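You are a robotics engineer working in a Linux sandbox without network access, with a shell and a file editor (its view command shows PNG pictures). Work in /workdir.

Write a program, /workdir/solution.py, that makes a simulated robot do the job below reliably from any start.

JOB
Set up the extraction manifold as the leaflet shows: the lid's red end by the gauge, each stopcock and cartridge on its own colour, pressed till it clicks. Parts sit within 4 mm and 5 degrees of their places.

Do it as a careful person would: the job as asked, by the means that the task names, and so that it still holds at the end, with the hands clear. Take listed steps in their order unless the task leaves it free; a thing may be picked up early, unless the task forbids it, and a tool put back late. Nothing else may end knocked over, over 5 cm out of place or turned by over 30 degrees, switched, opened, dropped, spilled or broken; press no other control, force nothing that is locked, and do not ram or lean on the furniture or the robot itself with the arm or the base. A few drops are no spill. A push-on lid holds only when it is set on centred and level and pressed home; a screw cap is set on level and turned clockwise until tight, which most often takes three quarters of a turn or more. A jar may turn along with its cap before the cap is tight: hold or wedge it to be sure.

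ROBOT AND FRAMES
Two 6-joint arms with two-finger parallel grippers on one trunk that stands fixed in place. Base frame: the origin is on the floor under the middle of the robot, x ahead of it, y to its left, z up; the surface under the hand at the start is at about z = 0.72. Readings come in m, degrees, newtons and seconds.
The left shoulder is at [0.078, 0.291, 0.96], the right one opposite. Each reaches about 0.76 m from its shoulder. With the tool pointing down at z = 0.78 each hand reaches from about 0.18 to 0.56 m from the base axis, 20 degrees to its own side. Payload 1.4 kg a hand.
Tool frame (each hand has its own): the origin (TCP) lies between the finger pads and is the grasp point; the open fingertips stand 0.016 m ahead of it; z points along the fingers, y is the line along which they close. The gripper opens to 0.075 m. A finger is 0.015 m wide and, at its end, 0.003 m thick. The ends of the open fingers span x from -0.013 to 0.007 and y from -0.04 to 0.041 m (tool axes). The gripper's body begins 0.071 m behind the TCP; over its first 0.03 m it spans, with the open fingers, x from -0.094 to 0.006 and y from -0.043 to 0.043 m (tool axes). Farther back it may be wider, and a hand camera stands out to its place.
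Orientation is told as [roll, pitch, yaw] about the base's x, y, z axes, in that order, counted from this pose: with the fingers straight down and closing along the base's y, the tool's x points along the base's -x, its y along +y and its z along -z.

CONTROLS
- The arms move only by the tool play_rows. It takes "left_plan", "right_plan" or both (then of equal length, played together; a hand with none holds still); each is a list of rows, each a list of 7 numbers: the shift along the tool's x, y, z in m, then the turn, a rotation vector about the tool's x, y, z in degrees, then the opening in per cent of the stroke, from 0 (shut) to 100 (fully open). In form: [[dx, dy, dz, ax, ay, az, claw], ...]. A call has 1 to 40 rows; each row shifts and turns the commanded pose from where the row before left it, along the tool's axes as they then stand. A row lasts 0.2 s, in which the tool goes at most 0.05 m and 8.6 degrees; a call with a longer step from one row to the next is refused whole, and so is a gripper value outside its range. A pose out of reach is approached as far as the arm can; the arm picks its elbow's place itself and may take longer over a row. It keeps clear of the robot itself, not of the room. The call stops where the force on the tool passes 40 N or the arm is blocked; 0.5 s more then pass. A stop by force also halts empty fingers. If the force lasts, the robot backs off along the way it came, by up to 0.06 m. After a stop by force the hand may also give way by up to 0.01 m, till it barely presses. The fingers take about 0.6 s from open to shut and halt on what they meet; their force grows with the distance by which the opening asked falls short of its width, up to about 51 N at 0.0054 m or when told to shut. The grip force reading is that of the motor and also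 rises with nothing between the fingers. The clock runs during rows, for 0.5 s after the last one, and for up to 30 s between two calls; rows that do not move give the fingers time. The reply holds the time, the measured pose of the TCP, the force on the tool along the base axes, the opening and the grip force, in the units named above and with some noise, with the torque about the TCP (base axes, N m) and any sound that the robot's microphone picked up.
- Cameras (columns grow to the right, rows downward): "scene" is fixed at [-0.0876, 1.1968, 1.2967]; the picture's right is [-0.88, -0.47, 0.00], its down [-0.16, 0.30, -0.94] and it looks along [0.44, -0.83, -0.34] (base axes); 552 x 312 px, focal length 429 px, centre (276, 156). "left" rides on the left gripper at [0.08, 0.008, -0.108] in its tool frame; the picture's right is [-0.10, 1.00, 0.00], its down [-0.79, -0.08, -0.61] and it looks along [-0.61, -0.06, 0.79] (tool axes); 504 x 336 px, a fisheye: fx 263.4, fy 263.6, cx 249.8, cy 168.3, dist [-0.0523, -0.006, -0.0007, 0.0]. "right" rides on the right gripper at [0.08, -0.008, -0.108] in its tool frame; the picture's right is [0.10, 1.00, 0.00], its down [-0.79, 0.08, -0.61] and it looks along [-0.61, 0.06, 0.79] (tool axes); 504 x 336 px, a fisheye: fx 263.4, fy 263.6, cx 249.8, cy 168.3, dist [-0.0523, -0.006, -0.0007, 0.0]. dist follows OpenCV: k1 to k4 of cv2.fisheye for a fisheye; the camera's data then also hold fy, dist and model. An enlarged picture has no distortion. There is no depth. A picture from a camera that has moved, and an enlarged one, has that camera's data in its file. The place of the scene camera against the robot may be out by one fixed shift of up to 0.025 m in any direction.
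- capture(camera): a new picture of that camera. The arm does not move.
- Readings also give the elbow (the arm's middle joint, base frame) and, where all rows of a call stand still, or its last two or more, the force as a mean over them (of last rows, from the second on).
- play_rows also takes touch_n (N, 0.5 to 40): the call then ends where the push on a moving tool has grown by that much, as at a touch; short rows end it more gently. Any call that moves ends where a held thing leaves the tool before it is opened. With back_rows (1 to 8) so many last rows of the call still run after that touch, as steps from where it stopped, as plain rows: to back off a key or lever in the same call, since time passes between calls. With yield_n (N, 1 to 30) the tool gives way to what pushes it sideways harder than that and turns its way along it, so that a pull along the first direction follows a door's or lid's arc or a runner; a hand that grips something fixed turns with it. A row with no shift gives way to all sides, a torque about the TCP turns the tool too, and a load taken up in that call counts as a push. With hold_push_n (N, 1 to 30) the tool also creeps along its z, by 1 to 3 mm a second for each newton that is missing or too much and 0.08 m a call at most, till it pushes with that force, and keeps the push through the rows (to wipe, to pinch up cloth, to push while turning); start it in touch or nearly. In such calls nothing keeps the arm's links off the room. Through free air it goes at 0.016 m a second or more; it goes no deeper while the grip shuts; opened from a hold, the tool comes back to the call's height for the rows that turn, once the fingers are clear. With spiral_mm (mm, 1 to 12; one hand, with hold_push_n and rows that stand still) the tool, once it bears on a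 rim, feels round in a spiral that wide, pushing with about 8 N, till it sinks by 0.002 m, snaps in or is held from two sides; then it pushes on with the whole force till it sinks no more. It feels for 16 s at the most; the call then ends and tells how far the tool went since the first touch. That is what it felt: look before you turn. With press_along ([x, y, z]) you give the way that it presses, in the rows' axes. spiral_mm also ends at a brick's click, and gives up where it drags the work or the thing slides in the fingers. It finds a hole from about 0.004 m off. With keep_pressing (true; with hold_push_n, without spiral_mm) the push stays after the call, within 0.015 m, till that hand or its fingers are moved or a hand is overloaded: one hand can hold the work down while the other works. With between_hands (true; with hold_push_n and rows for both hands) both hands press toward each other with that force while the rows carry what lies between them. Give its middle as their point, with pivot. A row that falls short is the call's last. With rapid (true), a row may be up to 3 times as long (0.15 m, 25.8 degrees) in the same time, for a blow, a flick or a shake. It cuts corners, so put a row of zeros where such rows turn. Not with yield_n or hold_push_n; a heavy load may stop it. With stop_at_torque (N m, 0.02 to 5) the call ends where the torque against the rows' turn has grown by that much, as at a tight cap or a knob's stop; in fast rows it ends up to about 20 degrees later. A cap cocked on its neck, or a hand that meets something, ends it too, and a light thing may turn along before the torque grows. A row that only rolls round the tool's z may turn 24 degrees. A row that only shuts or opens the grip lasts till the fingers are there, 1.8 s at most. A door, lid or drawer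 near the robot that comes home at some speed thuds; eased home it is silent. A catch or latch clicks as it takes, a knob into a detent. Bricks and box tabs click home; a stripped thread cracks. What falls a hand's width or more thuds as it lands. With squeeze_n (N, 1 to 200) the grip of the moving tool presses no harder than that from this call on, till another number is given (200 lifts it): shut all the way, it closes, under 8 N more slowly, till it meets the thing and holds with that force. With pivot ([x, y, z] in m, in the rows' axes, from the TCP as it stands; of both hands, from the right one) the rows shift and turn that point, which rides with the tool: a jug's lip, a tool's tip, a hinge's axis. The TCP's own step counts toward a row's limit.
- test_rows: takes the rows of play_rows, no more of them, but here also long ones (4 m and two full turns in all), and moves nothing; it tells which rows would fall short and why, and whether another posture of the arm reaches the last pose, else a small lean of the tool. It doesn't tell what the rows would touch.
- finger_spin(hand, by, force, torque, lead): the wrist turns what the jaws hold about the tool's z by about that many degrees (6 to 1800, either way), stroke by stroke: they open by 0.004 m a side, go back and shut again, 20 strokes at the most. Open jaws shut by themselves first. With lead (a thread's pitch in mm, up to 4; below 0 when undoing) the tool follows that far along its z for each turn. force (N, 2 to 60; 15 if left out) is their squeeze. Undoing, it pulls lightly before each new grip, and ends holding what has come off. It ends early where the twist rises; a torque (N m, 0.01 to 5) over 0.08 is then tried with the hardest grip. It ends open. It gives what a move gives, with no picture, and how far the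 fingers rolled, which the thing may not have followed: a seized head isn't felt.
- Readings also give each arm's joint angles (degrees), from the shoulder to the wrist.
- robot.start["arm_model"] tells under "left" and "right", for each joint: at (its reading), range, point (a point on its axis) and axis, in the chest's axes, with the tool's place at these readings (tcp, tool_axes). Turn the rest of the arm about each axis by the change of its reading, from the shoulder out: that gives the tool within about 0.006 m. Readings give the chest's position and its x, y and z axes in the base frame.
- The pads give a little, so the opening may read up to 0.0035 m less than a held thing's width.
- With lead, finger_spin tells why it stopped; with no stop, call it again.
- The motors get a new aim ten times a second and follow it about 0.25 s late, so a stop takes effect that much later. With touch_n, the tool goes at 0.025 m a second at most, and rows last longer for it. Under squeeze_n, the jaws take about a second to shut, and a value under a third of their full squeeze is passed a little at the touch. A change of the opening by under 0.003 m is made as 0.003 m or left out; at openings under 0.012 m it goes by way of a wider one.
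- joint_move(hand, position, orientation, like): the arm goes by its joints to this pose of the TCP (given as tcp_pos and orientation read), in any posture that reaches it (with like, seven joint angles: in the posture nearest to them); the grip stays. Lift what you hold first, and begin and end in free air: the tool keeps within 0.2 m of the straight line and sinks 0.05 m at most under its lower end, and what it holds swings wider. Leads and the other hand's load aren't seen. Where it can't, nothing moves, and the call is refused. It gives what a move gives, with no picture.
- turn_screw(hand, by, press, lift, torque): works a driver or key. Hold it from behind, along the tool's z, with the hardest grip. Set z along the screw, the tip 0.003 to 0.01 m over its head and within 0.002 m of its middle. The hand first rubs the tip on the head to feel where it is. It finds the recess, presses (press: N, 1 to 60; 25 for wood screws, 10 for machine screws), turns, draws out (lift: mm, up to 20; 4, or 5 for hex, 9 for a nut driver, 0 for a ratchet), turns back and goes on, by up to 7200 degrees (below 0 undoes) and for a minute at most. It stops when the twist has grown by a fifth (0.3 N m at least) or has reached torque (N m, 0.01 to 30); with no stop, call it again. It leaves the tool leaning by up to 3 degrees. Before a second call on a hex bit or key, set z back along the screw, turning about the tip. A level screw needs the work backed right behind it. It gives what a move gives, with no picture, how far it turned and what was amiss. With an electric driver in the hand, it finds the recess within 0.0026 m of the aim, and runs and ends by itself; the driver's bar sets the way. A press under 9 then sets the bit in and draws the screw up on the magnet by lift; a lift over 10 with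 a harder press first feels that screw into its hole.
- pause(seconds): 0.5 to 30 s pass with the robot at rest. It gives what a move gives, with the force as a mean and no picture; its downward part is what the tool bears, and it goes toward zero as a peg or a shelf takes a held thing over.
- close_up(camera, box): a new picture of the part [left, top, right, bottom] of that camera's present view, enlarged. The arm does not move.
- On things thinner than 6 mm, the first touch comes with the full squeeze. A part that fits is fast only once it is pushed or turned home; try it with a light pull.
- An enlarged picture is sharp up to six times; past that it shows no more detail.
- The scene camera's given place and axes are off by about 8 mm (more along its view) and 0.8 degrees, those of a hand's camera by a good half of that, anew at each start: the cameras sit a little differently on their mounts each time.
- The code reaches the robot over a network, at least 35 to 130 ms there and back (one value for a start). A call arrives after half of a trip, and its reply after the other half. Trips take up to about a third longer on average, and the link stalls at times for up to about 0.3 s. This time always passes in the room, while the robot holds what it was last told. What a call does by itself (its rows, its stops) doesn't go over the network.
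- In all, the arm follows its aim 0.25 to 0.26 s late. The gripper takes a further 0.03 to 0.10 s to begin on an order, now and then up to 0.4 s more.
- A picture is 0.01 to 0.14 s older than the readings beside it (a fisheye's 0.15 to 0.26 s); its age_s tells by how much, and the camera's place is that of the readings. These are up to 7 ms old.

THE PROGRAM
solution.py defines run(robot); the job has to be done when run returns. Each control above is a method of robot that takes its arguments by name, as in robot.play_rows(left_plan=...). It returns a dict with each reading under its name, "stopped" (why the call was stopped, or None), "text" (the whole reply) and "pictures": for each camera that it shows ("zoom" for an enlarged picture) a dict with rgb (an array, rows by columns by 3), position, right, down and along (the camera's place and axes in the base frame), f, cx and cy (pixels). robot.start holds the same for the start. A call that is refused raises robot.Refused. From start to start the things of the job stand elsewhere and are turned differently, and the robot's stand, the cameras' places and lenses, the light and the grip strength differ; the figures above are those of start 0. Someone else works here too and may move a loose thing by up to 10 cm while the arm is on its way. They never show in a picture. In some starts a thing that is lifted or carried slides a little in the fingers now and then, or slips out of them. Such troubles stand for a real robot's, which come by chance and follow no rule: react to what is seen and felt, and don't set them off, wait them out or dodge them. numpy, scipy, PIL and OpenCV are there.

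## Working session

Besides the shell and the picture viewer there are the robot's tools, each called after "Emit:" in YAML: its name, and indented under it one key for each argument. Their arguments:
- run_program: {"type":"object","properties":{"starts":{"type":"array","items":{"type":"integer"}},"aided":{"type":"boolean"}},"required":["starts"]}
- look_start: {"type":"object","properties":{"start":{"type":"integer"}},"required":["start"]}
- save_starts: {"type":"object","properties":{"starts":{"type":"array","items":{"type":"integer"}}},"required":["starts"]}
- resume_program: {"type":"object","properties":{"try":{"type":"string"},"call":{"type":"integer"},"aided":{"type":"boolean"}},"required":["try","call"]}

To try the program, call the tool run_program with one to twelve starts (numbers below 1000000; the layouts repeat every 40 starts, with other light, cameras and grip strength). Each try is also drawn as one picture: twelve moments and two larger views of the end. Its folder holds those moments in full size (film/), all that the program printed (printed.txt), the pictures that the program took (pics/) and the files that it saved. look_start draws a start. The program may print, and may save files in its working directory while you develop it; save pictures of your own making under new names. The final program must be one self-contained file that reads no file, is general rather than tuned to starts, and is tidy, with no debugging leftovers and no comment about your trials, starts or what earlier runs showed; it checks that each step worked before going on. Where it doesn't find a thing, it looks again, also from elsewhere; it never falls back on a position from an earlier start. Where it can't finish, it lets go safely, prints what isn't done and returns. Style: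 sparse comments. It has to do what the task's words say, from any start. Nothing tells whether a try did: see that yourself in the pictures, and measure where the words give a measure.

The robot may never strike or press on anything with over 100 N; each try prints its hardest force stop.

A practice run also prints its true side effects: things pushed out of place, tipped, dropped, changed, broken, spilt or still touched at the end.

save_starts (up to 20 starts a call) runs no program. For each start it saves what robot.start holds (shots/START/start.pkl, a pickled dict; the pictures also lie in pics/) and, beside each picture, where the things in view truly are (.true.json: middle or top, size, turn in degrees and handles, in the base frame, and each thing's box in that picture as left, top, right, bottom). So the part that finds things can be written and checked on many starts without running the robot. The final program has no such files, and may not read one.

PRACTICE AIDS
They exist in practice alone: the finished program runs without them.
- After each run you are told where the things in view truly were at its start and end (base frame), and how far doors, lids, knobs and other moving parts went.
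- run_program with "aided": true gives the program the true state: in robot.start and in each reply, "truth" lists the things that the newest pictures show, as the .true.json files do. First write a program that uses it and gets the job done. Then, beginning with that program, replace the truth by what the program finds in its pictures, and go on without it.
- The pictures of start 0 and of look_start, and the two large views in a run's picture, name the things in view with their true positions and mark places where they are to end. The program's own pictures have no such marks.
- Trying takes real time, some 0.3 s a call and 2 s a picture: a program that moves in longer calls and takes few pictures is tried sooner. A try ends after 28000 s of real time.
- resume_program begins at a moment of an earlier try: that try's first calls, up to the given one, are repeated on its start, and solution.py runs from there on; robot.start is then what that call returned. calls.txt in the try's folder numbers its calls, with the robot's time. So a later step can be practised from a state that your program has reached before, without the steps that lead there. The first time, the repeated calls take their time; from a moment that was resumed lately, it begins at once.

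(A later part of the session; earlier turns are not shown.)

View /workdir/v/b.png

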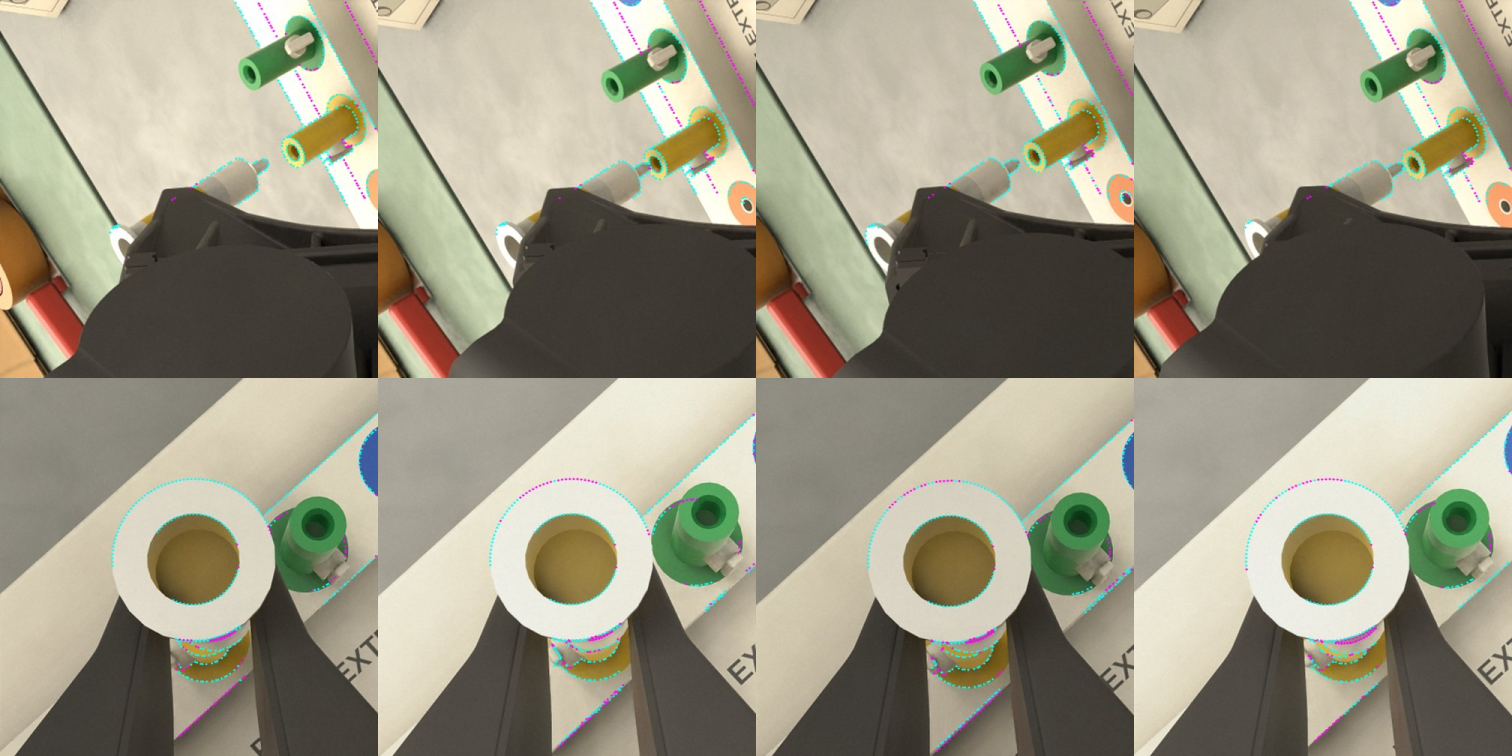

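```bash
cd /workdir && ls && wc -l src/* && cat src/75_hands.py
```

```text
build.py
cache
dev.py
ed.py
exp
lay.py
lg.sh
mock.py
mont.py
mv.py
old
pics
plan.py
runs
scatter.py
shots
sm.py
solution.py
src
start0
t44.py
t45.py
t46.py
t47.py
t50.py
t51.py
t52.py
t53.py
t54.py
t55.py
t56.py
t57.py
t58.py
t59.py
t60.py
t61.py
t62.py
t63.py
t64.py
v
   211 src/10_base.py
   287 src/20_arm.py
   220 src/30_view.py
   147 src/35_shapes.py
    48 src/36_models.py
   238 src/40_fit.py
   171 src/50_find.py
   165 src/60_space.py
   164 src/62_grips.py
   124 src/64_routes.py
   132 src/70_bench.py
   230 src/72_eyes.py
   257 src/75_hands.py
   162 src/80_job.py
   137 src/90_dev.py
  2693 total
# ---------------------------------------------------------------- picking and putting

WEIGHT = {"carrier": 2.8, "lid": 4.2}
HOVER = 0.014
# How far off a thing's lower end may be and still go in.
PLAY = {"carrier": 0.003, "vial": 0.0014, "stopcock": 0.001, "cartridge": 0.002}
PECKS = [np.zeros(3)] * 2 + [radius * heading(angle * DEG) for radius, angles in ((1.3, (0, 180, 60, 240, 120, 300)), (2.5, (30, 210, 90, 270)))
                             for angle in angles]


def overtop(thing, tool):
    """How far the thing stands above the fingertips."""
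    return max(thing.corners[:, 2].max() - apply(tool, TIP_CORNERS)[:, 2].min(), 0)


def hover_over(arm, thing, tool):
    above, slack = reachable(arm, shifted(tool, (overtop(thing, tool) + np.array([[0.035], [0.025], [0.015], [0.005]])) * EZ))
    return above[np.argmax(slack > -2 * DEG)]


class Hands(Eyes):
    def best_gap(self, arm, thing, tool, width):
        """The opening that leaves the fingers most room on both their sides."""
        gaps = opening(thing.kind, width, thing.upright) + np.arange(0, 0.013, 0.002)
        room = self.space(thing).clearance(*arm_spheres(arm, np.tile(arm.ik(tool)[0], (len(gaps), 1)), gaps))
        return gaps[np.minimum(room, (gaps - gaps[0]) / 2 + 0.001).argmax()]

    # -- picking

    def look_at(self, arm, thing, leg, earlier=()):
        """Spots the thing; a round one that turns out to be rolled is still taken from the same side."""
        before, view = thing.pose, self.spot(arm, thing, earlier)
        spin = spin_between(before, thing.pose) if thing.kind in LYING else 0
        leg.grasp, leg.hold = flat(0, 0, 0, -spin) @ [leg.grasp, leg.hold]
        return view, abs(spin)

    def approach(self, thing, plan):
        """Brings a hand over the thing for the grip that plan() gives, and has it look from there."""
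        view = None
        for count in range(4):
            leg, spin = plan(), 0
            arm, goal = leg.arm, thing.pose @ leg.grasp
            note_leg(leg)
            hover = hover_over(arm, thing, goal)
            fresh = view and view.arm is arm and span(arm.q, hover) < 0.08
            if not fresh:
                self.forget_corrections()
            self.travel(arm, hover, self.best_gap(arm, thing, goal, leg.width))
            if not fresh:
                view, spin = self.look_at(arm, thing, leg)
            change = twist_of(thing.pose @ leg.grasp @ inv(goal), goal[:3, 3])
            if norm(change[:3]) < 0.005 and norm(change[3:]) < 8 * DEG and (count or spin < 15 * DEG):
                return leg, view
        raise Failed(f"the {thing} keeps moving")

    def pick(self, thing, plan):
        leg, view = self.approach(thing, plan)
        arm, goal = leg.arm, thing.pose @ leg.grasp
        arm.glide(shifted(goal, (overtop(thing, goal) + 0.005) * EZ))
        self.look_at(arm, thing, leg, [view])
        goal = thing.pose @ leg.grasp
        height = apply(goal, PADS)[2]
        arm.take_aim(shifted(goal, (apply(arm.tool, PADS)[2] - height) * EZ), PADS, 0.0012, 2 * DEG, 3)
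        arm.rise(height + 0.003 - apply(arm.tool, PADS)[2], 0.006)
        arm.take_aim(goal, PADS, 0.0015, 2.5 * DEG, 2)
        if thing.upright:
            arm.dip(PADS, height)
            arm.settle(PADS, height)
        else:
            arm.dip(PADS, height - apply(goal, TIP_CORNERS)[:, 2].min() + thing.corners[:, 2].min() - 0.0025)
        # The pads square the thing up, but leave it as it lay along them.
        miss = twist_of(inv(arm.tool) @ goal, PADS) * (1, 0, 1, 0, 1, 0)
        arm.width, arm.clicked = leg.width, False
        arm.grip(0, 6)
        note("shut", arm.gap, 1000 * miss[:3], miss[4] / DEG)
        if arm.emptied or arm.gap > leg.width + 0.003:
            raise Failed(f"the fingers did not close on the {thing}")
        lift, thing.host, thing.depth, thing.fast = thing.depth + 0.02, None, 0.0, False
        arm.hold(thing, arm.tool @ motion(miss, PADS) @ inv(leg.hold))
        arm.weight = WEIGHT.get(thing.kind, 0.0)
        arm.rise(lift + 0.003 * arm.weight)
        self.check_hold(arm)
        return leg

    # -- putting

    def best_seat(self, arm, stations):
        """The station, turned if it may be, that suits the grip best."""
        thing, space, least, chosen = arm.held, self.space(arm.held), np.inf, None
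        for station in sorted(stations, key=lambda s: np.min(s.cost)):
            if np.min(station.cost) < least:
                spins = SPINS if thing.kind in LYING and station.free_turn else SPINS[:1]
                grips = Grips(arm.grasp[None], np.array([arm.width]), 0, 0, spins)
                costs = station.cost + visit_costs(arm, thing.kind, grips, station, space, 0.3, 1)[0]
                if costs.min() < least:
                    least, chosen = costs.min(), replace(station, local=station.local @ spins[costs.argmin()])
        if not chosen:
            raise Failed(f"the {thing} can't be set down with this grip")
        note("seat", least, chosen.host, yaw_of(chosen.local) / DEG, chosen.drop)
        return chosen

    def post_helper(self, arm, station):
        """The other hand looks at the opening from the side."""
        aside = unit(arm.tool[:3, 1] * (1, 1, 0))
        return self.watch([arm.other], station.mouth + 0.004 * EZ,
                          lambda way: abs(unit(way * (1, 1, 0)) @ aside) - 1.5 * norm(way) - 1.5 * abs(unit(way)[:, 2] - 0.55))

    def put(self, arm, stations):
        thing, helper = arm.held, None
        self.forget_corrections()

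        def hover():
            return arm.above(arm.tool_for(station, station.depth), arm.tip, HOVER + 0.002 * arm.weight)

        for _ in range(3):
            station = self.best_seat(arm, stations)
            self.travel(arm, hover())
            if station.depth:
                helper = self.post_helper(arm, station)
                self.sight(arm, helper, thing, station)
            if span(arm.q, hover()) < 0.025:
                break
        if station.depth:
            (self.tilt_in if thing.kind == "lid" else self.enter)(arm, helper, station)
        self.lower(arm, station)
        if station.clicks and not arm.clicked:
            self.click(arm, station)
        self.release(arm, station)
        if station.depth and not thing.fast:
            self.check_seat(arm, helper, thing, station)

    def enter(self, arm, helper, station):
        """Dips the held thing's end into its opening; where it lands on the rim, looks and aims anew."""
        thing, play = arm.held, PLAY[arm.held.kind]
        for count, peck in enumerate(PECKS):
            if count:
                arm.dip(arm.tip, station.mouth[2] + 0.009)
                self.sight(arm, helper, thing, station)
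            goal = shifted(arm.tool_for(station, station.depth), play * peck)
            if arm.take_aim(goal, arm.tip, 0.4 * play, 0.7 * DEG if arm.weight else 1.3 * DEG) > 2.5 * play:
                self.sight(arm, helper, thing, station)
                arm.take_aim(shifted(arm.tool_for(station, station.depth), play * peck), arm.tip, 0.4 * play, 1.3 * DEG)
            arm.dip(arm.tip, station.mouth[2] - 0.0045)
            note("dipped", 1000 * (thing.at() - station.mouth))
            arm.rise(max(station.mouth[2] - 0.011 - thing.at()[2], -0.008))
            miss = thing.at() - station.mouth
            note("PECK", thing.kind, station.host.kind, count, 1000 * miss)
            if arm.clicked or miss[2] < -0.004 and norm(miss[:2]) < 0.006:
                return
        raise Failed(f"the {thing} did not go in")

    def tilt_in(self, arm, helper, station):
        """Feels for the tank's rim, sets one corner of the lid in, slides it against the walls there and levels it."""
        lid, frame = arm.held, station.pose[:3, :3]
        askew = max((turned(arm.tool_for(station, station.depth), yaw * DEG * EZ, station.mouth) for yaw in (-9, 9)),
                    key=lambda T: arm.ik(T)[1])
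        arm.glide(shifted(askew, 0.008 * EZ), 0.005)
        arm.press(askew, -7 * EZ, arm.tip, 5)
        note("rim", 1000 * (lid.at() - station.mouth))
        arm.correct(np.clip((station.mouth - lid.at())[2], -0.006, 0.006) * EZ)
        arm.rise(0.01, 0.005)
        for count, (x, y) in enumerate(CHANCE.permutation(list(product((1, -1), repeat=2)))):
            def tool(height, offset, tilt):
                place = turned(arm.tool_for(station, station.depth), tilt * frame @ (-5 * y, 2 * x, 0) * DEG, station.mouth)
                return shifted(place, frame @ (-x * offset, -y * offset, height))

            if count:
                arm.glide(tool(0.02, 0, 0), 0.005, False)
            arm.glide(tool(0.015, 0.004, 1), 0.005)
            arm.take_aim(tool(0, 0.004, 1), arm.tip, 0.0012, 0.6 * DEG, 3)
            arm.dip(arm.tip, station.mouth[2])
            for height, offset, tilt, push in ((0, 0.003, 1, (0, 4 * y, -2)), (0, 0, 1, (4 * x, 3 * y, -2)),
                                               (-0.009, 0, 0, (2 * x, 2 * y, -4)), (-0.009, 0, 0, (0, 0, -7))):
                arm.press(tool(height, offset, tilt), frame @ push, arm.tip, 4)
                miss = twist_of(inv(station.pose) @ lid.pose, np.zeros(3))
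                note("tilting", x, y, 1000 * miss[:3], miss[3:] / DEG)
            if miss[2] < 0.0028 and norm(miss[:2]) < 0.012:
                return
        raise Failed("the lid did not go in")

    def lower(self, arm, station):
        """Lowers the held thing till it rests."""
        thing = arm.held
        for peck in PECKS[1:8]:
            lean = cross(peck, EZ) * 1.7 * DEG
            goal = turned(arm.tool_for(station, 0), lean, station.pose[:3, 3] + 0.05 * EZ)
            if thing.at()[2] - station.pose[2, 3] > 0.004:
                arm.glide(goal, 0.007, False)
            if station.drop or station.clicks:
                return
            arm.press(goal, -(3 + arm.weight) * EZ, arm.tip, 2)
            note("lowered", 1000 * (thing.at() - station.pose[:3, 3]))
            if thing.at()[2] - station.pose[2, 3] < 0.005 or not station.depth:
                return
            arm.rise(0.009)
        raise Failed(f"the {thing} did not go right down")

    def click(self, arm, station):
        """Presses ever harder till the thing clicks."""
        with suppress(Failed):
            for force in 7, 14, 18, 23, 28:
                stopped = arm.press(arm.tool_for(station, 0), -force * EZ, arm.tip)
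                miss = arm.held.at() - station.pose[:3, 3]
                note("press", force, hardest_push(arm, arm.q), 1000 * miss, stopped)
                if arm.clicked or "force" in (stopped or "") or norm(miss[:2]) > 0.008 or miss[2] < -0.012:
                    break
        if not arm.clicked:
            raise Failed(f"the {arm.held} did not click")

    def release(self, arm, station):
        thing, arm.held, arm.weight = arm.held, None, 0.0
        slip = (thing.kind in SIGNS) * (thing.at() - station.seat[:3, 3]) * (1, 1, 0)
        thing.pose, thing.fast = shifted(station.seat, slip), arm.clicked
        thing.host, thing.depth = station.host, station.depth + station.drop
        if not station.drop:
            arm.press(shifted(arm.tool_for(station, 0), slip), np.zeros(3), arm.tip, 2)
        arm.grip(self.best_gap(arm, thing, arm.tool, arm.width), 4)
        arm.rise(overtop(thing, arm.tool) + 0.012)

    def check_seat(self, arm, helper, thing, station):
        place = self.sight(arm, helper, thing, station)
        if place is None:
            thing.host = None
            raise Missing(thing)
        miss = twist_of(inv(thing.pose) @ place, np.zeros(3))
        note("SEATED", thing, 1000 * miss[:3], miss[3:] / DEG)
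        if thing.kind in LYING and station.holds(replace(thing, pose=place)):
            place = thing.pose @ flat(0, 0, 0, spin_between(thing.pose, place))
        thing.pose = place

    def shove(self, thing):
        """Pushes or pulls a thing that can't be gripped to a better place, with the shut fingertips."""
        arm, start, way, length = plan_shove(thing, self.arms, self.space(thing))
        self.forget_corrections()
        self.travel(arm, hover_over(arm, thing, start))
        before, weight = thing.centre, WEIGHT.get(thing.kind, 0)
        self.spot(arm, thing)
        if norm(thing.centre - before) < 0.008:
            start = shifted(start, thing.centre - before)
            arm.grip(0, 4)
            arm.glide(shifted(start, (overtop(thing, start) + 0.005) * EZ))
            arm.glide(start, 0.005, False)
            arm.press(start, -weight * EZ, PADS)
            arm.press(shifted(start, length * way), weight * (0.7 * way - EZ), PADS, 12)
            note("shoved", way, length, 1000 * (arm.tool - start)[:3, 3])
            self.relocate(thing, shifted(thing.pose, (arm.tool - start)[:3, 3] * (1, 1, 0)))
            arm.rise(overtop(thing, arm.tool) + 0.02)
            thing.lost = True

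    def recover(self):
        """After a mishap, empty hands open and all hands back away."""
        for arm in self.arms:
            if arm.held and arm.emptied:
                arm.held.lost, arm.held, arm.weight = True, None, 0.0
            if not arm.held and not arm.claw:
                arm.grip(max(arm.gap, arm.width) + 0.008, 4)
            self.withdraw(arm)
```

```bash
cd /workdir && cat src/10_base.py src/20_arm.py src/80_job.py src/90_dev.py; cat exp/e.py exp/w.py
```

```text
"""Sets up the extraction manifold: carrier, vials, lid, stopcocks, cartridges."""
import math
import os
from contextlib import suppress
from copy import copy
from dataclasses import dataclass, field, replace
from functools import cache, cached_property
from itertools import combinations, product

os.environ.setdefault("OPENBLAS_NUM_THREADS", "1")

import cv2
import numpy as np
from numpy.linalg import inv

cv2.setNumThreads(1)

DEG = math.pi / 180
EX, EY, EZ = np.eye(3)
TABLE = 0.72
SIDES = {"left": 1, "right": -1}


class Failed(Exception):
    """A step did not work out."""


class Stuck(Failed):
    """There is no point in trying the step again just now."""


# ---------------------------------------------------------------- geometry

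def norm(v):
    return np.sqrt((np.asarray(v) ** 2).sum(-1))


def unit(v):
    return np.asarray(v) / (norm(v)[..., None] + 1e-12)


def cross(a, b):
    a, b = np.asarray(a), np.asarray(b)
    return np.stack([a[..., 1] * b[..., 2] - a[..., 2] * b[..., 1],
                     a[..., 2] * b[..., 0] - a[..., 0] * b[..., 2],
                     a[..., 0] * b[..., 1] - a[..., 1] * b[..., 0]], -1)


def skew(v):
    return cross(np.eye(3), np.asarray(v)[..., None, :])


def wrap(angle):
    return (angle + math.pi) % (2 * math.pi) - math.pi


def turn(axis, angle):
    """Rotation about axis 0, 1 or 2; the angle may be an array."""
    i, j = (axis + 1) % 3, (axis + 2) % 3
    R = np.zeros(np.shape(angle) + (3, 3))
    R[..., axis, axis] = 1
    R[..., i, i] = R[..., j, j] = np.cos(angle)
    R[..., j, i] = np.sin(angle)
    R[..., i, j] = -R[..., j, i]
    return R


def rot(vector):
    K, angle = skew(vector), norm(vector)[..., None, None] / math.pi
    return np.eye(3) + np.sinc(angle) * K + np.sinc(angle / 2) ** 2 / 2 * K @ K


def rotvec(R):
    v = np.array([R[2, 1] - R[1, 2], R[0, 2] - R[2, 0], R[1, 0] - R[0, 1]]) / 2
    sine, cosine = norm(v), (np.trace(R) - 1) / 2
    if sine < 1e-4 and cosine < 0:
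        return cv2.Rodrigues(np.ascontiguousarray(R))[0].ravel()
    return v * (math.atan2(sine, cosine) / (sine + 1e-15))


def pose(R=None, p=(0, 0, 0)):
    R, p = np.eye(3) if R is None else R, np.asarray(p, float)
    T = np.zeros(np.broadcast_shapes(R.shape[:-2], p.shape[:-1]) + (4, 4))
    T[..., :3, :3], T[..., :3, 3], T[..., 3, 3] = R, p, 1
    return T


def flat(x, y, z, yaw):
    return pose(turn(2, yaw), (x, y, z))


def apply(T, points):
    return np.asarray(points) @ T[:3, :3].T + T[:3, 3]


def shifted(T, shift):
    return pose(T[..., :3, :3], T[..., :3, 3] + shift)


def turned(T, vector, about):
    R = rot(vector)
    return pose(R @ T[:3, :3], about + R @ (T[:3, 3] - about))


def motion(twist, about):
    """The rigid motion with this shift of a point and this turn round it."""
    R = rot(twist[..., 3:])
    return pose(R, about + twist[..., :3] - R @ about)


def twist_of(change, about):
    return np.r_[apply(change, about) - about, rotvec(change[:3, :3])]


def yaw_of(T):
    return math.atan2(T[1, 0], T[0, 0])


def spin_between(a, b):
    """How far pose b is turned from pose a about its own z."""
    return yaw_of(a[:3, :3].T @ b[:3, :3])


def heading(angle):
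    return np.array([math.cos(angle), math.sin(angle), 0.0])


def frame_along(z, x_hint):
    z = unit(z)
    x = unit(x_hint - z * (z @ x_hint))
    return np.stack([x, cross(z, x), z], 1)


# -------------------------------------------------------------- kinematics

DOWN = np.diag([-1.0, 1.0, -1.0])
WRIST_TO_TCP = np.array([0.044, 0.0, 0.16626])
UPPER_ARM, FOREARM, WRIST_LINK = 0.26412, (-0.0601, 0.24503), 0.07422
LOW = np.array([-148, -88, 2, -88, 2, -118]) * DEG
HIGH = np.array([173, 118, 175, 88, 178, 118]) * DEG
STIFFNESS = np.array([80, 80, 80, 10, 10, 10.0])
# A finger's outline in the tool's x and z, with its thickness there.
FINGER = [(0.0055, 0.016, 0.002), (-0.009, 0.016, 0.002), (0.006, -0.012, 0.0065), (-0.032, -0.012, 0.0065),
          (0.006, -0.052, 0.022), (-0.064, -0.052, 0.022)]
LINK_MASS = np.array([1.4, 1.0, 0.45, 0.4, 0.7])


def shoulder(side):
    return np.array([0.06, 0.3 * SIDES[side], 0.96])


def chain(side, q):
    """Joint origins, joint axes and tool pose; q may be a stack of postures."""
    s, q = SIDES[side], np.asarray(q)
    R1 = turn(2, -s * q[..., 0])
    R2, R3, R4 = (R1 @ turn(1, q[..., 1:k].sum(-1)) for k in (2, 3, 4))
    R6 = R4 @ turn(0, -s * (q[..., 4] - math.pi / 2)) @ turn(2, -s * q[..., 5])
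    p1 = shoulder(side) + 0 * R1[..., 0]
    p2 = p1 + 0.0199 * R1[..., 0]
    p3 = p2 + UPPER_ARM * R2[..., 2]
    p4 = p3 + FOREARM[0] * R3[..., 0] + FOREARM[1] * R3[..., 2]
    p5 = p4 + WRIST_LINK * R4[..., 2]
    origins = np.stack([p1, p2, p3, p4, p5, p5], -2)
    axes = np.stack([-s * R1[..., 2], R1[..., 1], R1[..., 1], R1[..., 1],
                     -s * R4[..., 0], -s * R6[..., 2]], -2)
    return origins, axes, pose(R6, p5 + R6 @ WRIST_TO_TCP)


def fk(side, q):
    return chain(side, q)[2]


def ik(side, T):
    """Joint angles for tool poses, and their slack (rad) to limits and singular postures."""
    s, R = SIDES[side], T[..., :3, :3]
    w = T[..., :3, 3] - R @ WRIST_TO_TCP - shoulder(side)
    azimuth = np.arctan2(w[..., 1], w[..., 0])
    L = turn(2, -azimuth) @ R
    lean = -np.arcsin(np.clip(L[..., 1, 2], -1, 1))
    pitch = np.arctan2(L[..., 0, 2], L[..., 2, 2]) % (2 * math.pi)
    M = turn(0, -lean) @ turn(1, -pitch) @ L
    r = np.hypot(w[..., 0], w[..., 1]) - 0.0199 - WRIST_LINK * np.sin(pitch)
    z = w[..., 2] - WRIST_LINK * np.cos(pitch)
    fore = math.hypot(*FOREARM)
    c = (r * r + z * z - UPPER_ARM ** 2 - fore ** 2) / (2 * UPPER_ARM * fore)
    bend = np.arccos(np.clip(c, -1, 1))
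    q2 = np.arctan2(r, z) - np.arctan2(fore * np.sin(bend), UPPER_ARM + fore * np.cos(bend))
    q3 = bend + math.atan2(-FOREARM[0], FOREARM[1])
    q = np.stack([-s * azimuth, q2, q3, pitch - q2 - q3, math.pi / 2 - s * lean,
                  -s * np.arctan2(M[..., 1, 0], M[..., 0, 0])], -1)
    slack = np.minimum(np.minimum(q - LOW, HIGH - q).min(-1), 72 * DEG - abs(lean))
    return q, np.minimum(slack, (bend - 12 * DEG) / 2 - np.maximum(c - 1, 0))


def jacobian(side, q, point=(0, 0, 0)):
    """Rows: velocity of a point given in the tool frame, then angular velocity."""
    origins, axes, T = chain(side, q)
    point = T[..., :3, 3] + T[..., :3, :3] @ point
    return np.swapaxes(np.concatenate([cross(axes, point[..., None, :] - origins), axes], -1), -1, -2)


def gravity_torque(side, q):
    origins, axes, T = chain(side, q)
    wrist, ahead = origins[..., 4, :], T[..., :3, 2]
    centres = np.stack([(origins[..., k, :] + origins[..., k + 1, :]) / 2 for k in (1, 2, 3)]
                       + [wrist + 0.02 * ahead, wrist + 0.075 * ahead + 0.005 * T[..., :3, 0]], -2)
    borne = LINK_MASS * (np.arange(1, 6) >= np.arange(6)[:, None])
    lever = borne @ centres - borne.sum(1)[:, None] * origins
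    return (cross(lever, -9.81 * EZ) * axes).sum(-1)


# ------------------------------------------------------------------ the arms

SAG = np.array([0, 0.05, 0.07, 0.2, 0.3, 0]) * DEG
LASH = np.array([0.12, 0.05, 0.03, 0.07, 0.1, 0.16]) * DEG
LOADED_LASH = np.array([0, 0.04, 0.0, 0.13, 0.08, 0.07]) * DEG
DRAG = np.array([0.3, 0.3, 0.4, 0.55, 0.72, 0.52]) * DEG
DRAG_PER_NM = np.array([0, 0.11, 0.11, 0.45, 0.3, 0]) * DEG
# How far a nudge of each joint tends to go wrong: going on, and turning back.
SCATTER = np.array([[0.06, 0.2, 0.2, 0.06, 0.06, 0.07], [0.2, 0.35, 0.35, 0.14, 0.14, 0.15]]) * DEG
NUDGES = [list(joints) for count in range(1, 6) for joints in combinations((0, 2, 3, 4, 5), count)]
STROKE = 0.075
LEAN = turned(np.eye(4), (0, -1.1 * DEG, 0), np.array([0.28, 0, TABLE]))


def read_pose(reply, side):
    roll, pitch, yaw = np.array(reply[side + "_orientation"]) * DEG
    return pose(turn(2, yaw) @ turn(1, pitch) @ turn(0, roll) @ DOWN, reply[side + "_tcp_pos"])


class Arm:
    """One soft arm. Callers deal in true poses; offsets, sag and friction are made up for here."""

    def __init__(self, robot, side):
        self.robot, self.side = robot, side
        self.offset, self.base, self.bias = np.zeros(6), LEAN, np.zeros(3)
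        self.claw, self.way = 100.0, np.zeros(6)
        self.held, self.grasp, self.width, self.weight, self.clicked = None, np.eye(4), 0.0, 0.0, False
        # Lag of each joint behind its command: (drag + drag per N m * load) * way + bias.
        self.lag = np.stack([DRAG, DRAG_PER_NM, np.zeros(6)], 1)
        self.lag_cov = np.array([np.diag([0.25 * DEG, 0.3 * k + 1e-6, 0.3 * DEG]) ** 2 for k in DRAG_PER_NM])
        self.read(robot.start)
        self.other, self.adrift = None, True
        self.aim, self.aim_pose = self.motor, read_pose(robot.start, side)
        picture = robot.start["pictures"][side]
        self.mount = inv(read_pose(robot.start, side)) @ picture_pose(picture)
        self.lens, self.cast = Lens(picture), np.ones(3, np.float32)

    # -- where it is

    def read(self, reply):
        self.reply, side = reply, self.side
        q = np.array(reply[side + "_joint angles"])[[0, 1, 3, 4, 5, 6]] * DEG
        J = jacobian(side, q)[:3]
        miss = np.array(reply[side + "_tcp_pos"]) - fk(side, q)[:3, 3]
        self.motor = q + J.T @ np.linalg.solve(J @ J.T + 0.05 * np.eye(3), miss)
        self.gap = reply[side + "_finger_gap"]
        self.clicked |= "snap" in reply["text"] or "click" in reply["text"]
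        self.correct(0)

    def correct(self, shift):
        """Takes note that hereabouts the tool is off by this much."""
        self.base, self.bias = shifted(self.base, shift), self.bias + shift
        if self.held:
            self.held.pose = self.tool @ inv(self.grasp)

    def anchor(self):
        """At the start and after a stop the command isn't known exactly, so it is set anew."""
        self.aim = self.motor + self.lead(self.motor, 0 * self.way)
        self.aim_pose = fk(self.side, self.aim)
        R = self.aim_pose[:3, :3] @ DOWN
        angles = np.arctan2((R[2, 1], -R[2, 0], R[1, 0]), (R[2, 2], norm(R[:2, 0]), R[0, 0])) / DEG
        with suppress(self.robot.Refused):
            self.read(self.robot.joint_move(hand=self.side, position=self.aim_pose[:3, 3].tolist(), orientation=angles.tolist(),
                                            like=list(self.reply[self.side + "_joint angles"])))
            self.adrift = bool(self.reply["stopped"])
        note("anchored", self.side, not self.adrift, (self.aim - self.motor) / DEG)

    def wind(self, q, way):
        """How far the links stand from the motors."""
        torque = gravity_torque(self.side, q)
        return self.offset + SAG * torque + LOADED_LASH * np.tanh(torque / 0.05) - LASH * way

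    @property
    def q(self):
        return self.motor + self.wind(self.motor, self.way)

    @property
    def tool(self):
        return self.fk(self.q)

    def fk(self, q):
        return self.base @ fk(self.side, q)

    def ik(self, T):
        return ik(self.side, inv(self.base) @ T)

    def jacobian(self, q, point):
        return np.kron(np.eye(2), self.base[:3, :3]) @ jacobian(self.side, q, point)

    # -- what it holds

    def hold(self, thing, place):
        self.held, thing.pose, self.grasp = thing, place, inv(place) @ self.tool

    @property
    def tip(self):
        """The held thing's lower end in the tool frame."""
        return inv(self.grasp)[:3, 3]

    @property
    def emptied(self):
        return self.claw == 0 and self.gap < max(self.width - 0.005, 0.0012)

    def tool_for(self, station, height):
        return shifted(station.pose, height * EZ) @ self.grasp

    def set_gap(self, gap):
        self.claw = float(np.clip(100 * gap / STROKE, 0, 100))

    def grip(self, gap, rows):
        self.set_gap(gap)
        self.send([self.aim] * rows)

    # -- friction

    def _lag_terms(self, q, way):
        load = abs(gravity_torque(self.side, q))
        return np.stack([way, way * load, np.ones_like(load)], -1)

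    def lead(self, q, way):
        """How far the command must lie beyond the motors to move them this way."""
        borne = self.weight * self.jacobian(q, self.tip)[..., 2, :] / STIFFNESS if self.weight else 0
        return (self._lag_terms(q, way) * self.lag).sum(-1) + borne

    def command(self, q, way):
        return q - self.wind(q, way) + self.lead(q, way)

    @property
    def stray(self):
        """How the present lag differs from the expected one."""
        return self.aim - self.motor - self.lead(self.motor, self.way)

    def learn(self, before):
        moved = (self.motor - before) * self.way > 0.3 * DEG
        terms, miss = self._lag_terms(self.motor, self.way), self.stray
        for j in np.flatnonzero(moved & (abs(miss) < 1.2 * DEG) & (not self.weight)):
            self.lag_cov[j][2, 2] += (0.03 * DEG) ** 2
            spread = self.lag_cov[j] @ terms[j]
            gain = spread / (terms[j] @ spread + (0.2 * DEG) ** 2)
            self.lag[j] += gain * miss[j]
            self.lag_cov[j] -= np.outer(gain, spread)

    def aims_for(self, path):
        """Commands that make the links follow these joint angles; joints that needn't move are eased."""
        path, ways = np.array(path), []
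        here, way = self.q, self.way.copy()
        for k, q in enumerate(path):
            soon = path[min(k + 2, len(path) - 1)] - here
            way = np.where(abs(soon) > 0.1 * DEG, np.sign(soon), way)
            here = np.where((q - here) * way > 0, q, here)
            ways.append(way)
        still = (abs(path - self.q) <= 0.1 * DEG).all(0)
        eased = (self.aim + self.motor + self.lead(self.motor, 0 * way)) / 2
        self.way = way
        return np.where(still, eased, self.command(path, np.array(ways)))

    # -- moving

    def rows(self, aims):
        """Rows of play_rows that lead through these commanded joint angles."""
        rows, ahead = [], [np.clip(aim, LOW + [0, 0, 14 * DEG, 0, 0, 0], HIGH) for aim in aims]
        while ahead:
            T = fk(self.side, ahead[0])
            step = inv(self.aim_pose) @ T
            shift, spin = step[:3, 3], rotvec(step[:3, :3]) / DEG
            if norm(shift) > 0.049 or norm(spin) > 8.5:
                ahead.insert(0, (self.aim + ahead[0]) / 2)
            else:
                rows.append([*shift.tolist(), *spin.tolist(), self.claw])
                self.aim, self.aim_pose = ahead.pop(0), T
        return rows

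    def send(self, aims):
        note_aims(self, aims)
        if abs(np.diff([self.aim, *aims], axis=0)).max() > 30 * DEG:
            raise Failed("a pose is out of the arm's reach")
        return play({self: self.rows(aims)})

    def follow(self, path, free=True):
        before = self.motor
        stopped = self.send(self.aims_for([*path, path[-1]]))
        if free and not stopped:
            self.learn(before)
        return stopped

    def joint_path(self, goal, start, pace):
        T = fk(self.side, np.linspace(start, goal, 9))
        steps = inv(T[:-1]) @ T[1:]
        need = max(norm(steps[:, :3, 3]).max() / 0.04, max(norm(rotvec(s[:3, :3])) for s in steps) / (7 * DEG))
< truncated lines 401-476 >
...im, rows + 1)[1:], aim])


def play(plans):
    """Plays the rows of one or both arms; tells why they were stopped, if they were."""
    one, length = next(iter(plans)), max(len(rows) for rows in plans.values())
    for first in range(0, length, 40):
        count = min(40, length - first)
        reply = one.robot.play_rows(**{arm.side + "_plan": (rows[first:] + [[0] * 6 + [arm.claw]] * count)[:count]
                                       for arm, rows in plans.items()})
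        for arm in one, one.other:
            arm.read(reply)
            arm.adrift |= bool(reply["stopped"])
        note_reply(reply, plans)
        for arm in one, one.other:
            if arm.adrift and (reply["stopped"] or first + count == length):
                arm.anchor()
        for arm in plans:
            if arm.held and arm.emptied:
                raise Failed(f"the {arm.held.kind} left the fingers")
        if reply["stopped"]:
            return reply["stopped"]
    return None
# ---------------------------------------------------------------- the job

STEPS = ("carrier", "vial", "lid", "stopcock", "cartridge")
FLOOR = 0.009


class Job(Hands):
    def need(self, kind, colour=UNKNOWN):
        """The thing as it is known; one that hasn't been seen yet counts as lost."""
        if not self.the(kind, colour):
            self.things.append(Thing(kind, flat(0.45, 0, TABLE, 0), colour, lost=True))
        return self.the(kind, colour)

    def found(self, kind):
        if self.need(kind).lost:
            self.search(self.the(kind))
        return self.the(kind)

    def vacant(self, stations, thing):
        return [s for s in stations if all(norm(t.at() - s.pose[:3, 3]) > 0.012 for t in self.others(thing) if t.kind in LYING)]

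    def port(self, colour):
        return Station(self.the("lid"), flat(row(0.035)[colour], 0, 0.023, 0), 0.009, 1)

    def stops(self, thing):
        """Handy places to set the thing down for a new grip: its rack's holes, its port, or across the tank's rim."""
        rack = self.the(thing.kind + " rack")
        if thing.kind == "lid":
            return [Station(self.the("tank"), flat(x, 0, 0.118, yaw * DEG), 0, 0.5)
                    for x in (-0.05, 0, 0.05) for yaw in range(0, 360, 15) if 25 < yaw % 180 < 155]
        holes = [Station(rack, flat(x, 0, SEAT[thing.kind], 0), SUNK[thing.kind], 1) for x in row(0.04) if rack and not rack.lost]
        return self.vacant(holes, thing) + ([self.port(thing.colour)] if thing.kind == "stopcock" else [])

    def spots(self, thing):
        return self.stops(thing) + free_spots(thing, self.space(thing), 36)

    def refuges(self, thing, cost=0.0):
        """Where to leave a thing that can't go to its goal; at worst on its end, to fall over."""
        spots = [replace(s, cost=s.cost + cost) for s in self.spots(thing)]
        return spots + [Station(None, pose(None, s.pose[:3, 3]), 0, cost + 30) for s in spots if not s.upright]

    def plan(self, thing, goals, whim, limit):
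        legs = []
        for relays in self.stops, self.spots:
            if not legs or legs[0].cost > 10 + whim:
                legs += filter(None, [route(thing, goals, lambda: relays(thing), self.arms, self.space(thing), whim, limit)])
        if not legs:
            raise Stuck(f"the {thing} can't be reached")
        return legs[-1]

    def holder(self, thing):
        return next((arm for arm in self.arms if arm.held is thing), None)

    def carry(self, thing, goals, mishaps, limit):
        """One leg of the thing's way. After a mishap with the thing in hand, it is tried again or set down in turn."""
        aims, cost = goals if mishaps % 2 else [], 10
        if not self.holder(thing):
            leg = self.pick(thing, lambda: self.plan(thing, goals, 0.6 * mishaps, limit))
            aims, cost = goals if leg.station in goals else [leg.station], leg.cost + 6
        self.put(self.holder(thing), aims + self.refuges(thing, cost))

    def catch_up(self, thing, goals):
        """Finds the thing again, and whatever else has to be known to move it."""
        for host in [t for t in self.things if t.lost and t.kind in SIGNS and t is not thing]:
            with suppress(Stuck):
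                self.search(host)
            for t in self.stack(host):
                t.lost = False
        if thing.lost:
            self.search(thing, goals + self.stops(thing))

    def move(self, thing, shoves, limit):
        """Takes the thing to its place, in as many legs as it takes; tells whether it got there.

        Where all its grips cost more than the limit it is shoved first, so many times at most."""
        note("==", thing, shoves, limit)
        goals, mishaps, troubled, stuck = self.goals(thing), 0, False, False
        for _ in range(10 + 2 * shoves):
            try:
                if troubled:
                    self.recover()
                troubled = False
                self.catch_up(thing, goals)
                if any(goal.holds(thing) for goal in goals):
                    note_checkpoint(self, thing)
                    return True
                if stuck:
                    self.shove(thing)
                    shoves, stuck = shoves - 1, False
                else:
                    self.carry(thing, goals, mishaps, limit)
            except Stuck as trouble:
                note("STUCK", trouble)
                if stuck or not shoves or thing.lost:
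                    break
                stuck = True
            except (Failed, self.robot.Refused) as trouble:
                note("TROUBLE", trouble, thing.centre)
                mishaps, troubled, stuck = mishaps + 1, True, False
        self.let_go()
        return any(goal.holds(thing) for goal in goals)

    def let_go(self):
        """Sets down whatever is still held; at worst right where it is."""
        for last in False, False, True:
            with suppress(Failed, self.robot.Refused):
                self.recover()
                for arm in self.arms:
                    if arm.held and last:
                        thing, arm.held = arm.held, None
                        arm.rise(TABLE + 0.002 - thing.corners[:, 2].min())
                        thing.lost, arm.weight = True, 0.0
                        self.recover()
                    elif arm.held:
                        self.put(arm, self.refuges(arm.held))

    # -- the leaflet's steps

    def goals(self, thing):
        if thing.kind == "carrier":
            return [Station(self.found("tank"), flat(0, 0, FLOOR + drop, yaw), 0.118 - FLOOR - drop, 100 * drop, drop=drop)
                    for drop in (0, 0.01, 0.02, 0.03) for yaw in (0, math.pi)]
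        if thing.kind == "vial":
            return self.vacant([Station(self.the("carrier"), flat(x, 0, 0.004, 0), 0.063) for x in row(0.035)], thing)[:2]
        if thing.kind == "lid":
            return [Station(self.the("tank"), flat(0, 0, 0.109, 0), 0.009)]
        if thing.kind == "stopcock":
            port = replace(self.port(thing.colour), cost=0, clicks=True)
            return [replace(port, free_turn=False), replace(port, cost=12)]
        return [Station(self.the("stopcock", thing.colour), flat(0, 0, 0.032, 0), 0.009, clicks=True)]

    def members(self, kind):
        if kind == "vial":
            self.found("vial rack")
            return [t for t in self.things if t.kind == "vial"]
        return [self.need(kind, colour) for colour in (range(6) if kind in PARTS else [UNKNOWN])]

    def place(self, things):
        """Brings all these things to their places, the easy ones first."""
        for shoves, daring in (0, 1), (0, 1), (4, 1.3), (3, 99):
            things = [t for t in things if not self.move(t, shoves, daring * (6 if t.kind in LYING else 2.6))]
        if things:
            raise Failed("not in place: " + ", ".join(map(str, things)))

    def park(self):
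        self.let_go()
        for arm in self.arms:
            with suppress(Failed, self.robot.Refused):
                self.travel(arm, RETREATS[1], STROKE)


def run(robot):
    job, steps = Job(robot), list(STEPS)
    try:
        job.survey()
        while steps:
            job.place(job.members(steps[0]))
            steps.pop(0)
        print("The manifold is set up.")
    except (Failed, robot.Refused) as trouble:
        print(f"Stopped ({trouble}). Steps not done: {', '.join(steps)}.")
    job.park()
import pickle, time, traceback, glob, sys
np.set_printoptions(precision=2, suppress=True, linewidth=200)
DEV = dict(n=0, t=0.0, keys=None, calls=0, aims=None, log=None, last=[], t0=time.time())


def note(*a):
    line = " ".join([f"[{DEV['t']:.0f}]"] + [f"{x:.4g}" if isinstance(x, (float, np.floating)) else str(x) for x in a])
    DEV['last'] = DEV['last'][-1:] + [line]
    print(line, file=DEV['log'] or sys.stdout, flush=True)


def note_aims(arm, aims):
    DEV['aims'] = dict(aim0=arm.aim, motor0=arm.motor, aims=np.array(aims), who=sys._getframe(2).f_code.co_name)


def note_nudge(arm, miss, change):
    note("  nudge", 1000 * miss[:2], miss[3:] / DEG, "by", change / DEG)


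def note_leg(leg):
    note("leg", leg.arm.side, leg.cost, "tilt", tilt_of(leg.grasp) / DEG, 1000 * leg.grasp[:3, 3], f"w{leg.width} to", leg.station.host, leg.station.pose[:3, 3])


def note_reply(r, plans):
    DEV['t'] = r['time_s']
    if DEV['t'] > DEV.get('limit', 1e9):
        raise TimeoutError('limit')
    if DEV['keys'] is None:
        DEV['keys'] = {l.split(':')[0] for l in r['text'].splitlines()} | {s + '_mean force' for s in SIDES} | {'stops so far'}
    for l in r['text'].splitlines():
        if l.split(':')[0] not in DEV['keys']:
            note("SAYS", l)
    with open("moves.pkl", "ab") as f:
        for arm in plans:
            pickle.dump(dict(DEV['aims'] or {}, t=DEV['t'], side=arm.side, aim=arm.aim, motor=arm.motor, way=arm.way, weight=arm.weight, force=r[arm.side + '_ft_force'],
                             lead=arm.lead(arm.motor, arm.way), held=arm.held and arm.held.kind, stopped=r['stopped'], gap=arm.gap), f)
    DEV['aims'] = None


def overlay(view, things, others):
    im = view.rgb.copy()
    for o in outlines_of(things, view, others, 0.002):
        for p, s in zip(o.pixels, o.scores()):
            cv2.circle(im, np.round(p * 8).astype(int), 7, (0, 255, 255) if s > 0.3 else (255, 0, 255), -1, cv2.LINE_AA, 3)
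    return im


def plain(t):
    return dict(vars(t), host=None)


def note_fit(label, things, fits, others, extra=(), views=None):
    DEV['n'] += 1
    n, views = DEV['n'], views or fits[0].views
    for thing, found in zip(things, fits):
        new = found.thing
        note(f"fit{n}", label, thing, f"q{found.quality:.2f}", *[f"{s.mean():.2f}/{len(s)}" for s in found.scores if len(s) and len(views) > 1], 1000 * (new.centre - thing.centre),
             rotvec(new.pose[:3, :3] @ thing.pose[:3, :3].T) / DEG)
    data, shown = [], [f.thing for f in fits] + [t.moved(fits[-1].change) for t in extra]
    for i, v in enumerate(views):
        cv2.imwrite(f"f{n:03d}_{label}{i}.jpg", overlay(v, shown, others)[..., ::-1], [1, 85])
        data.append(dict(png=cv2.imencode(".png", v.rgb, [16, 1])[1], lens=vars(v.lens).copy(), side=v.arm.side, motor=v.motor, way=v.way, gap=v.gap, other_arm=v.other_arm,
                         q=v.q, pose=v.pose, mount=v.arm.mount, cast=v.arm.cast, base=v.arm.base, offset=v.arm.offset))
    with open("fits.pkl", "ab") as f:
        pickle.dump(dict(n=n, t=DEV['t'], label=label, thing=[plain(t) for t in things], found=[plain(t) for t in shown], q=[f.quality for f in fits],
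                         views=data, others=[plain(t) for t in others]), f)


def note_search(thing, found, views, others):
    note_fit("search", [thing], [found] if found else [], others, (), views) if views else note("no views")


class Counted:
    def __init__(self, robot):
        self.robot, self.start, self.Refused = robot, robot.start, robot.Refused

    def __getattr__(self, name):
        def call(**k):
            DEV['calls'] += 1
            r = getattr(self.robot, name)(**k)
            DEV['stamp'] = r.get('time_s', DEV.get('stamp'))
            return r
        return call


def note_checkpoint(job, label):
    r = job.robot.pause(seconds=0.5)
    for a in job.arms:
        a.read(r)
    ref = lambda t: t and job.things.index(t)
    state = dict(things=[dict(vars(t), host=ref(t.host)) for t in job.things], posts=[astuple(p) for p in job.posts], marks=job.marks, time=r['time_s'], calls=DEV['calls'],
                 arms=[{k: vars(v) if k == 'lens' else ref(v) if k == 'held' else v for k, v in vars(a).items() if k not in ('robot', 'reply', 'other')} for a in job.arms])
    pickle.dump(state, open(f"cp_{r['time_s']:.1f}.pkl", "wb"))
    note("CHECKPOINT", label, "call", DEV['calls'], f"cpu {time.process_time():.0f} wall {time.time() - DEV['t0']:.0f}")


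def restore(robot, path=None):
    state = pickle.load(open(path or sorted(glob.glob(f"/workdir/runs/*_start{start_number()}*/cp_{robot.start['time_s']:.1f}.pkl"))[-1], "rb"))
    job = Job.__new__(Job)
    job.robot, job.things, job.posts, job.arms = robot, [Thing(**t) for t in state['things']], [Solids(*p) for p in state['posts']], []
    job.marks = state.get('marks', np.array([p.pose[0, :3, 3] + (p.size[0, 2] - 0.01) * EZ for p in job.posts]))
    for t in job.things:
        t.host = None if t.host is None else job.things[t.host]
    for d in state['arms']:
        a = Arm.__new__(Arm)
        a.__dict__.update(d, robot=robot, lens=Lens.__new__(Lens), held=None if d['held'] is None else job.things[d['held']])
        a.lens.__dict__.update(d['lens'])
        if robot:
            a.read(robot.start)
            a.anchor()
        job.arms.append(a)
    job.arms[0].other, job.arms[1].other = job.arms[::-1]
    DEV['calls'] = state['calls']
    return job


def start_number():
    import re
    return int(re.search(r"start(\d+)", os.getcwd()).group(1))


def dev_run(robot, steps):
    DEV['log'] = open("log.txt", "w")
    robot = Counted(robot)
    try:
        if robot.start['time_s'] > 1:
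            job = restore(robot)
        else:
            job = Job(robot)
            job.survey()
            note("things", len(job.things))
            note_checkpoint(job, "survey")
        steps(job)
    except Exception as e:
        traceback.print_exc(file=DEV['log'])
        print("EXC", repr(e), "after", DEV['last'][-1][:100])
    note("cpu", time.process_time())
def run(robot):
    DEV['limit'] = 900
    def steps(job):
        for kind, c in (("cartridge", 2), ("cartridge", 3), ("stopcock", 1), ("cartridge", 1), ("stopcock", 0)):
            job.move(job.the(kind, c), 2, 7)
    dev_run(robot, steps)
whole_run = run


def run(robot):
    DEV['limit'] = 2100
    def steps(job):
        for kind in STEPS:
            job.place(job.members(kind))
        job.park()
        print("DONE", round(DEV['t']))
    dev_run(robot, steps)
```

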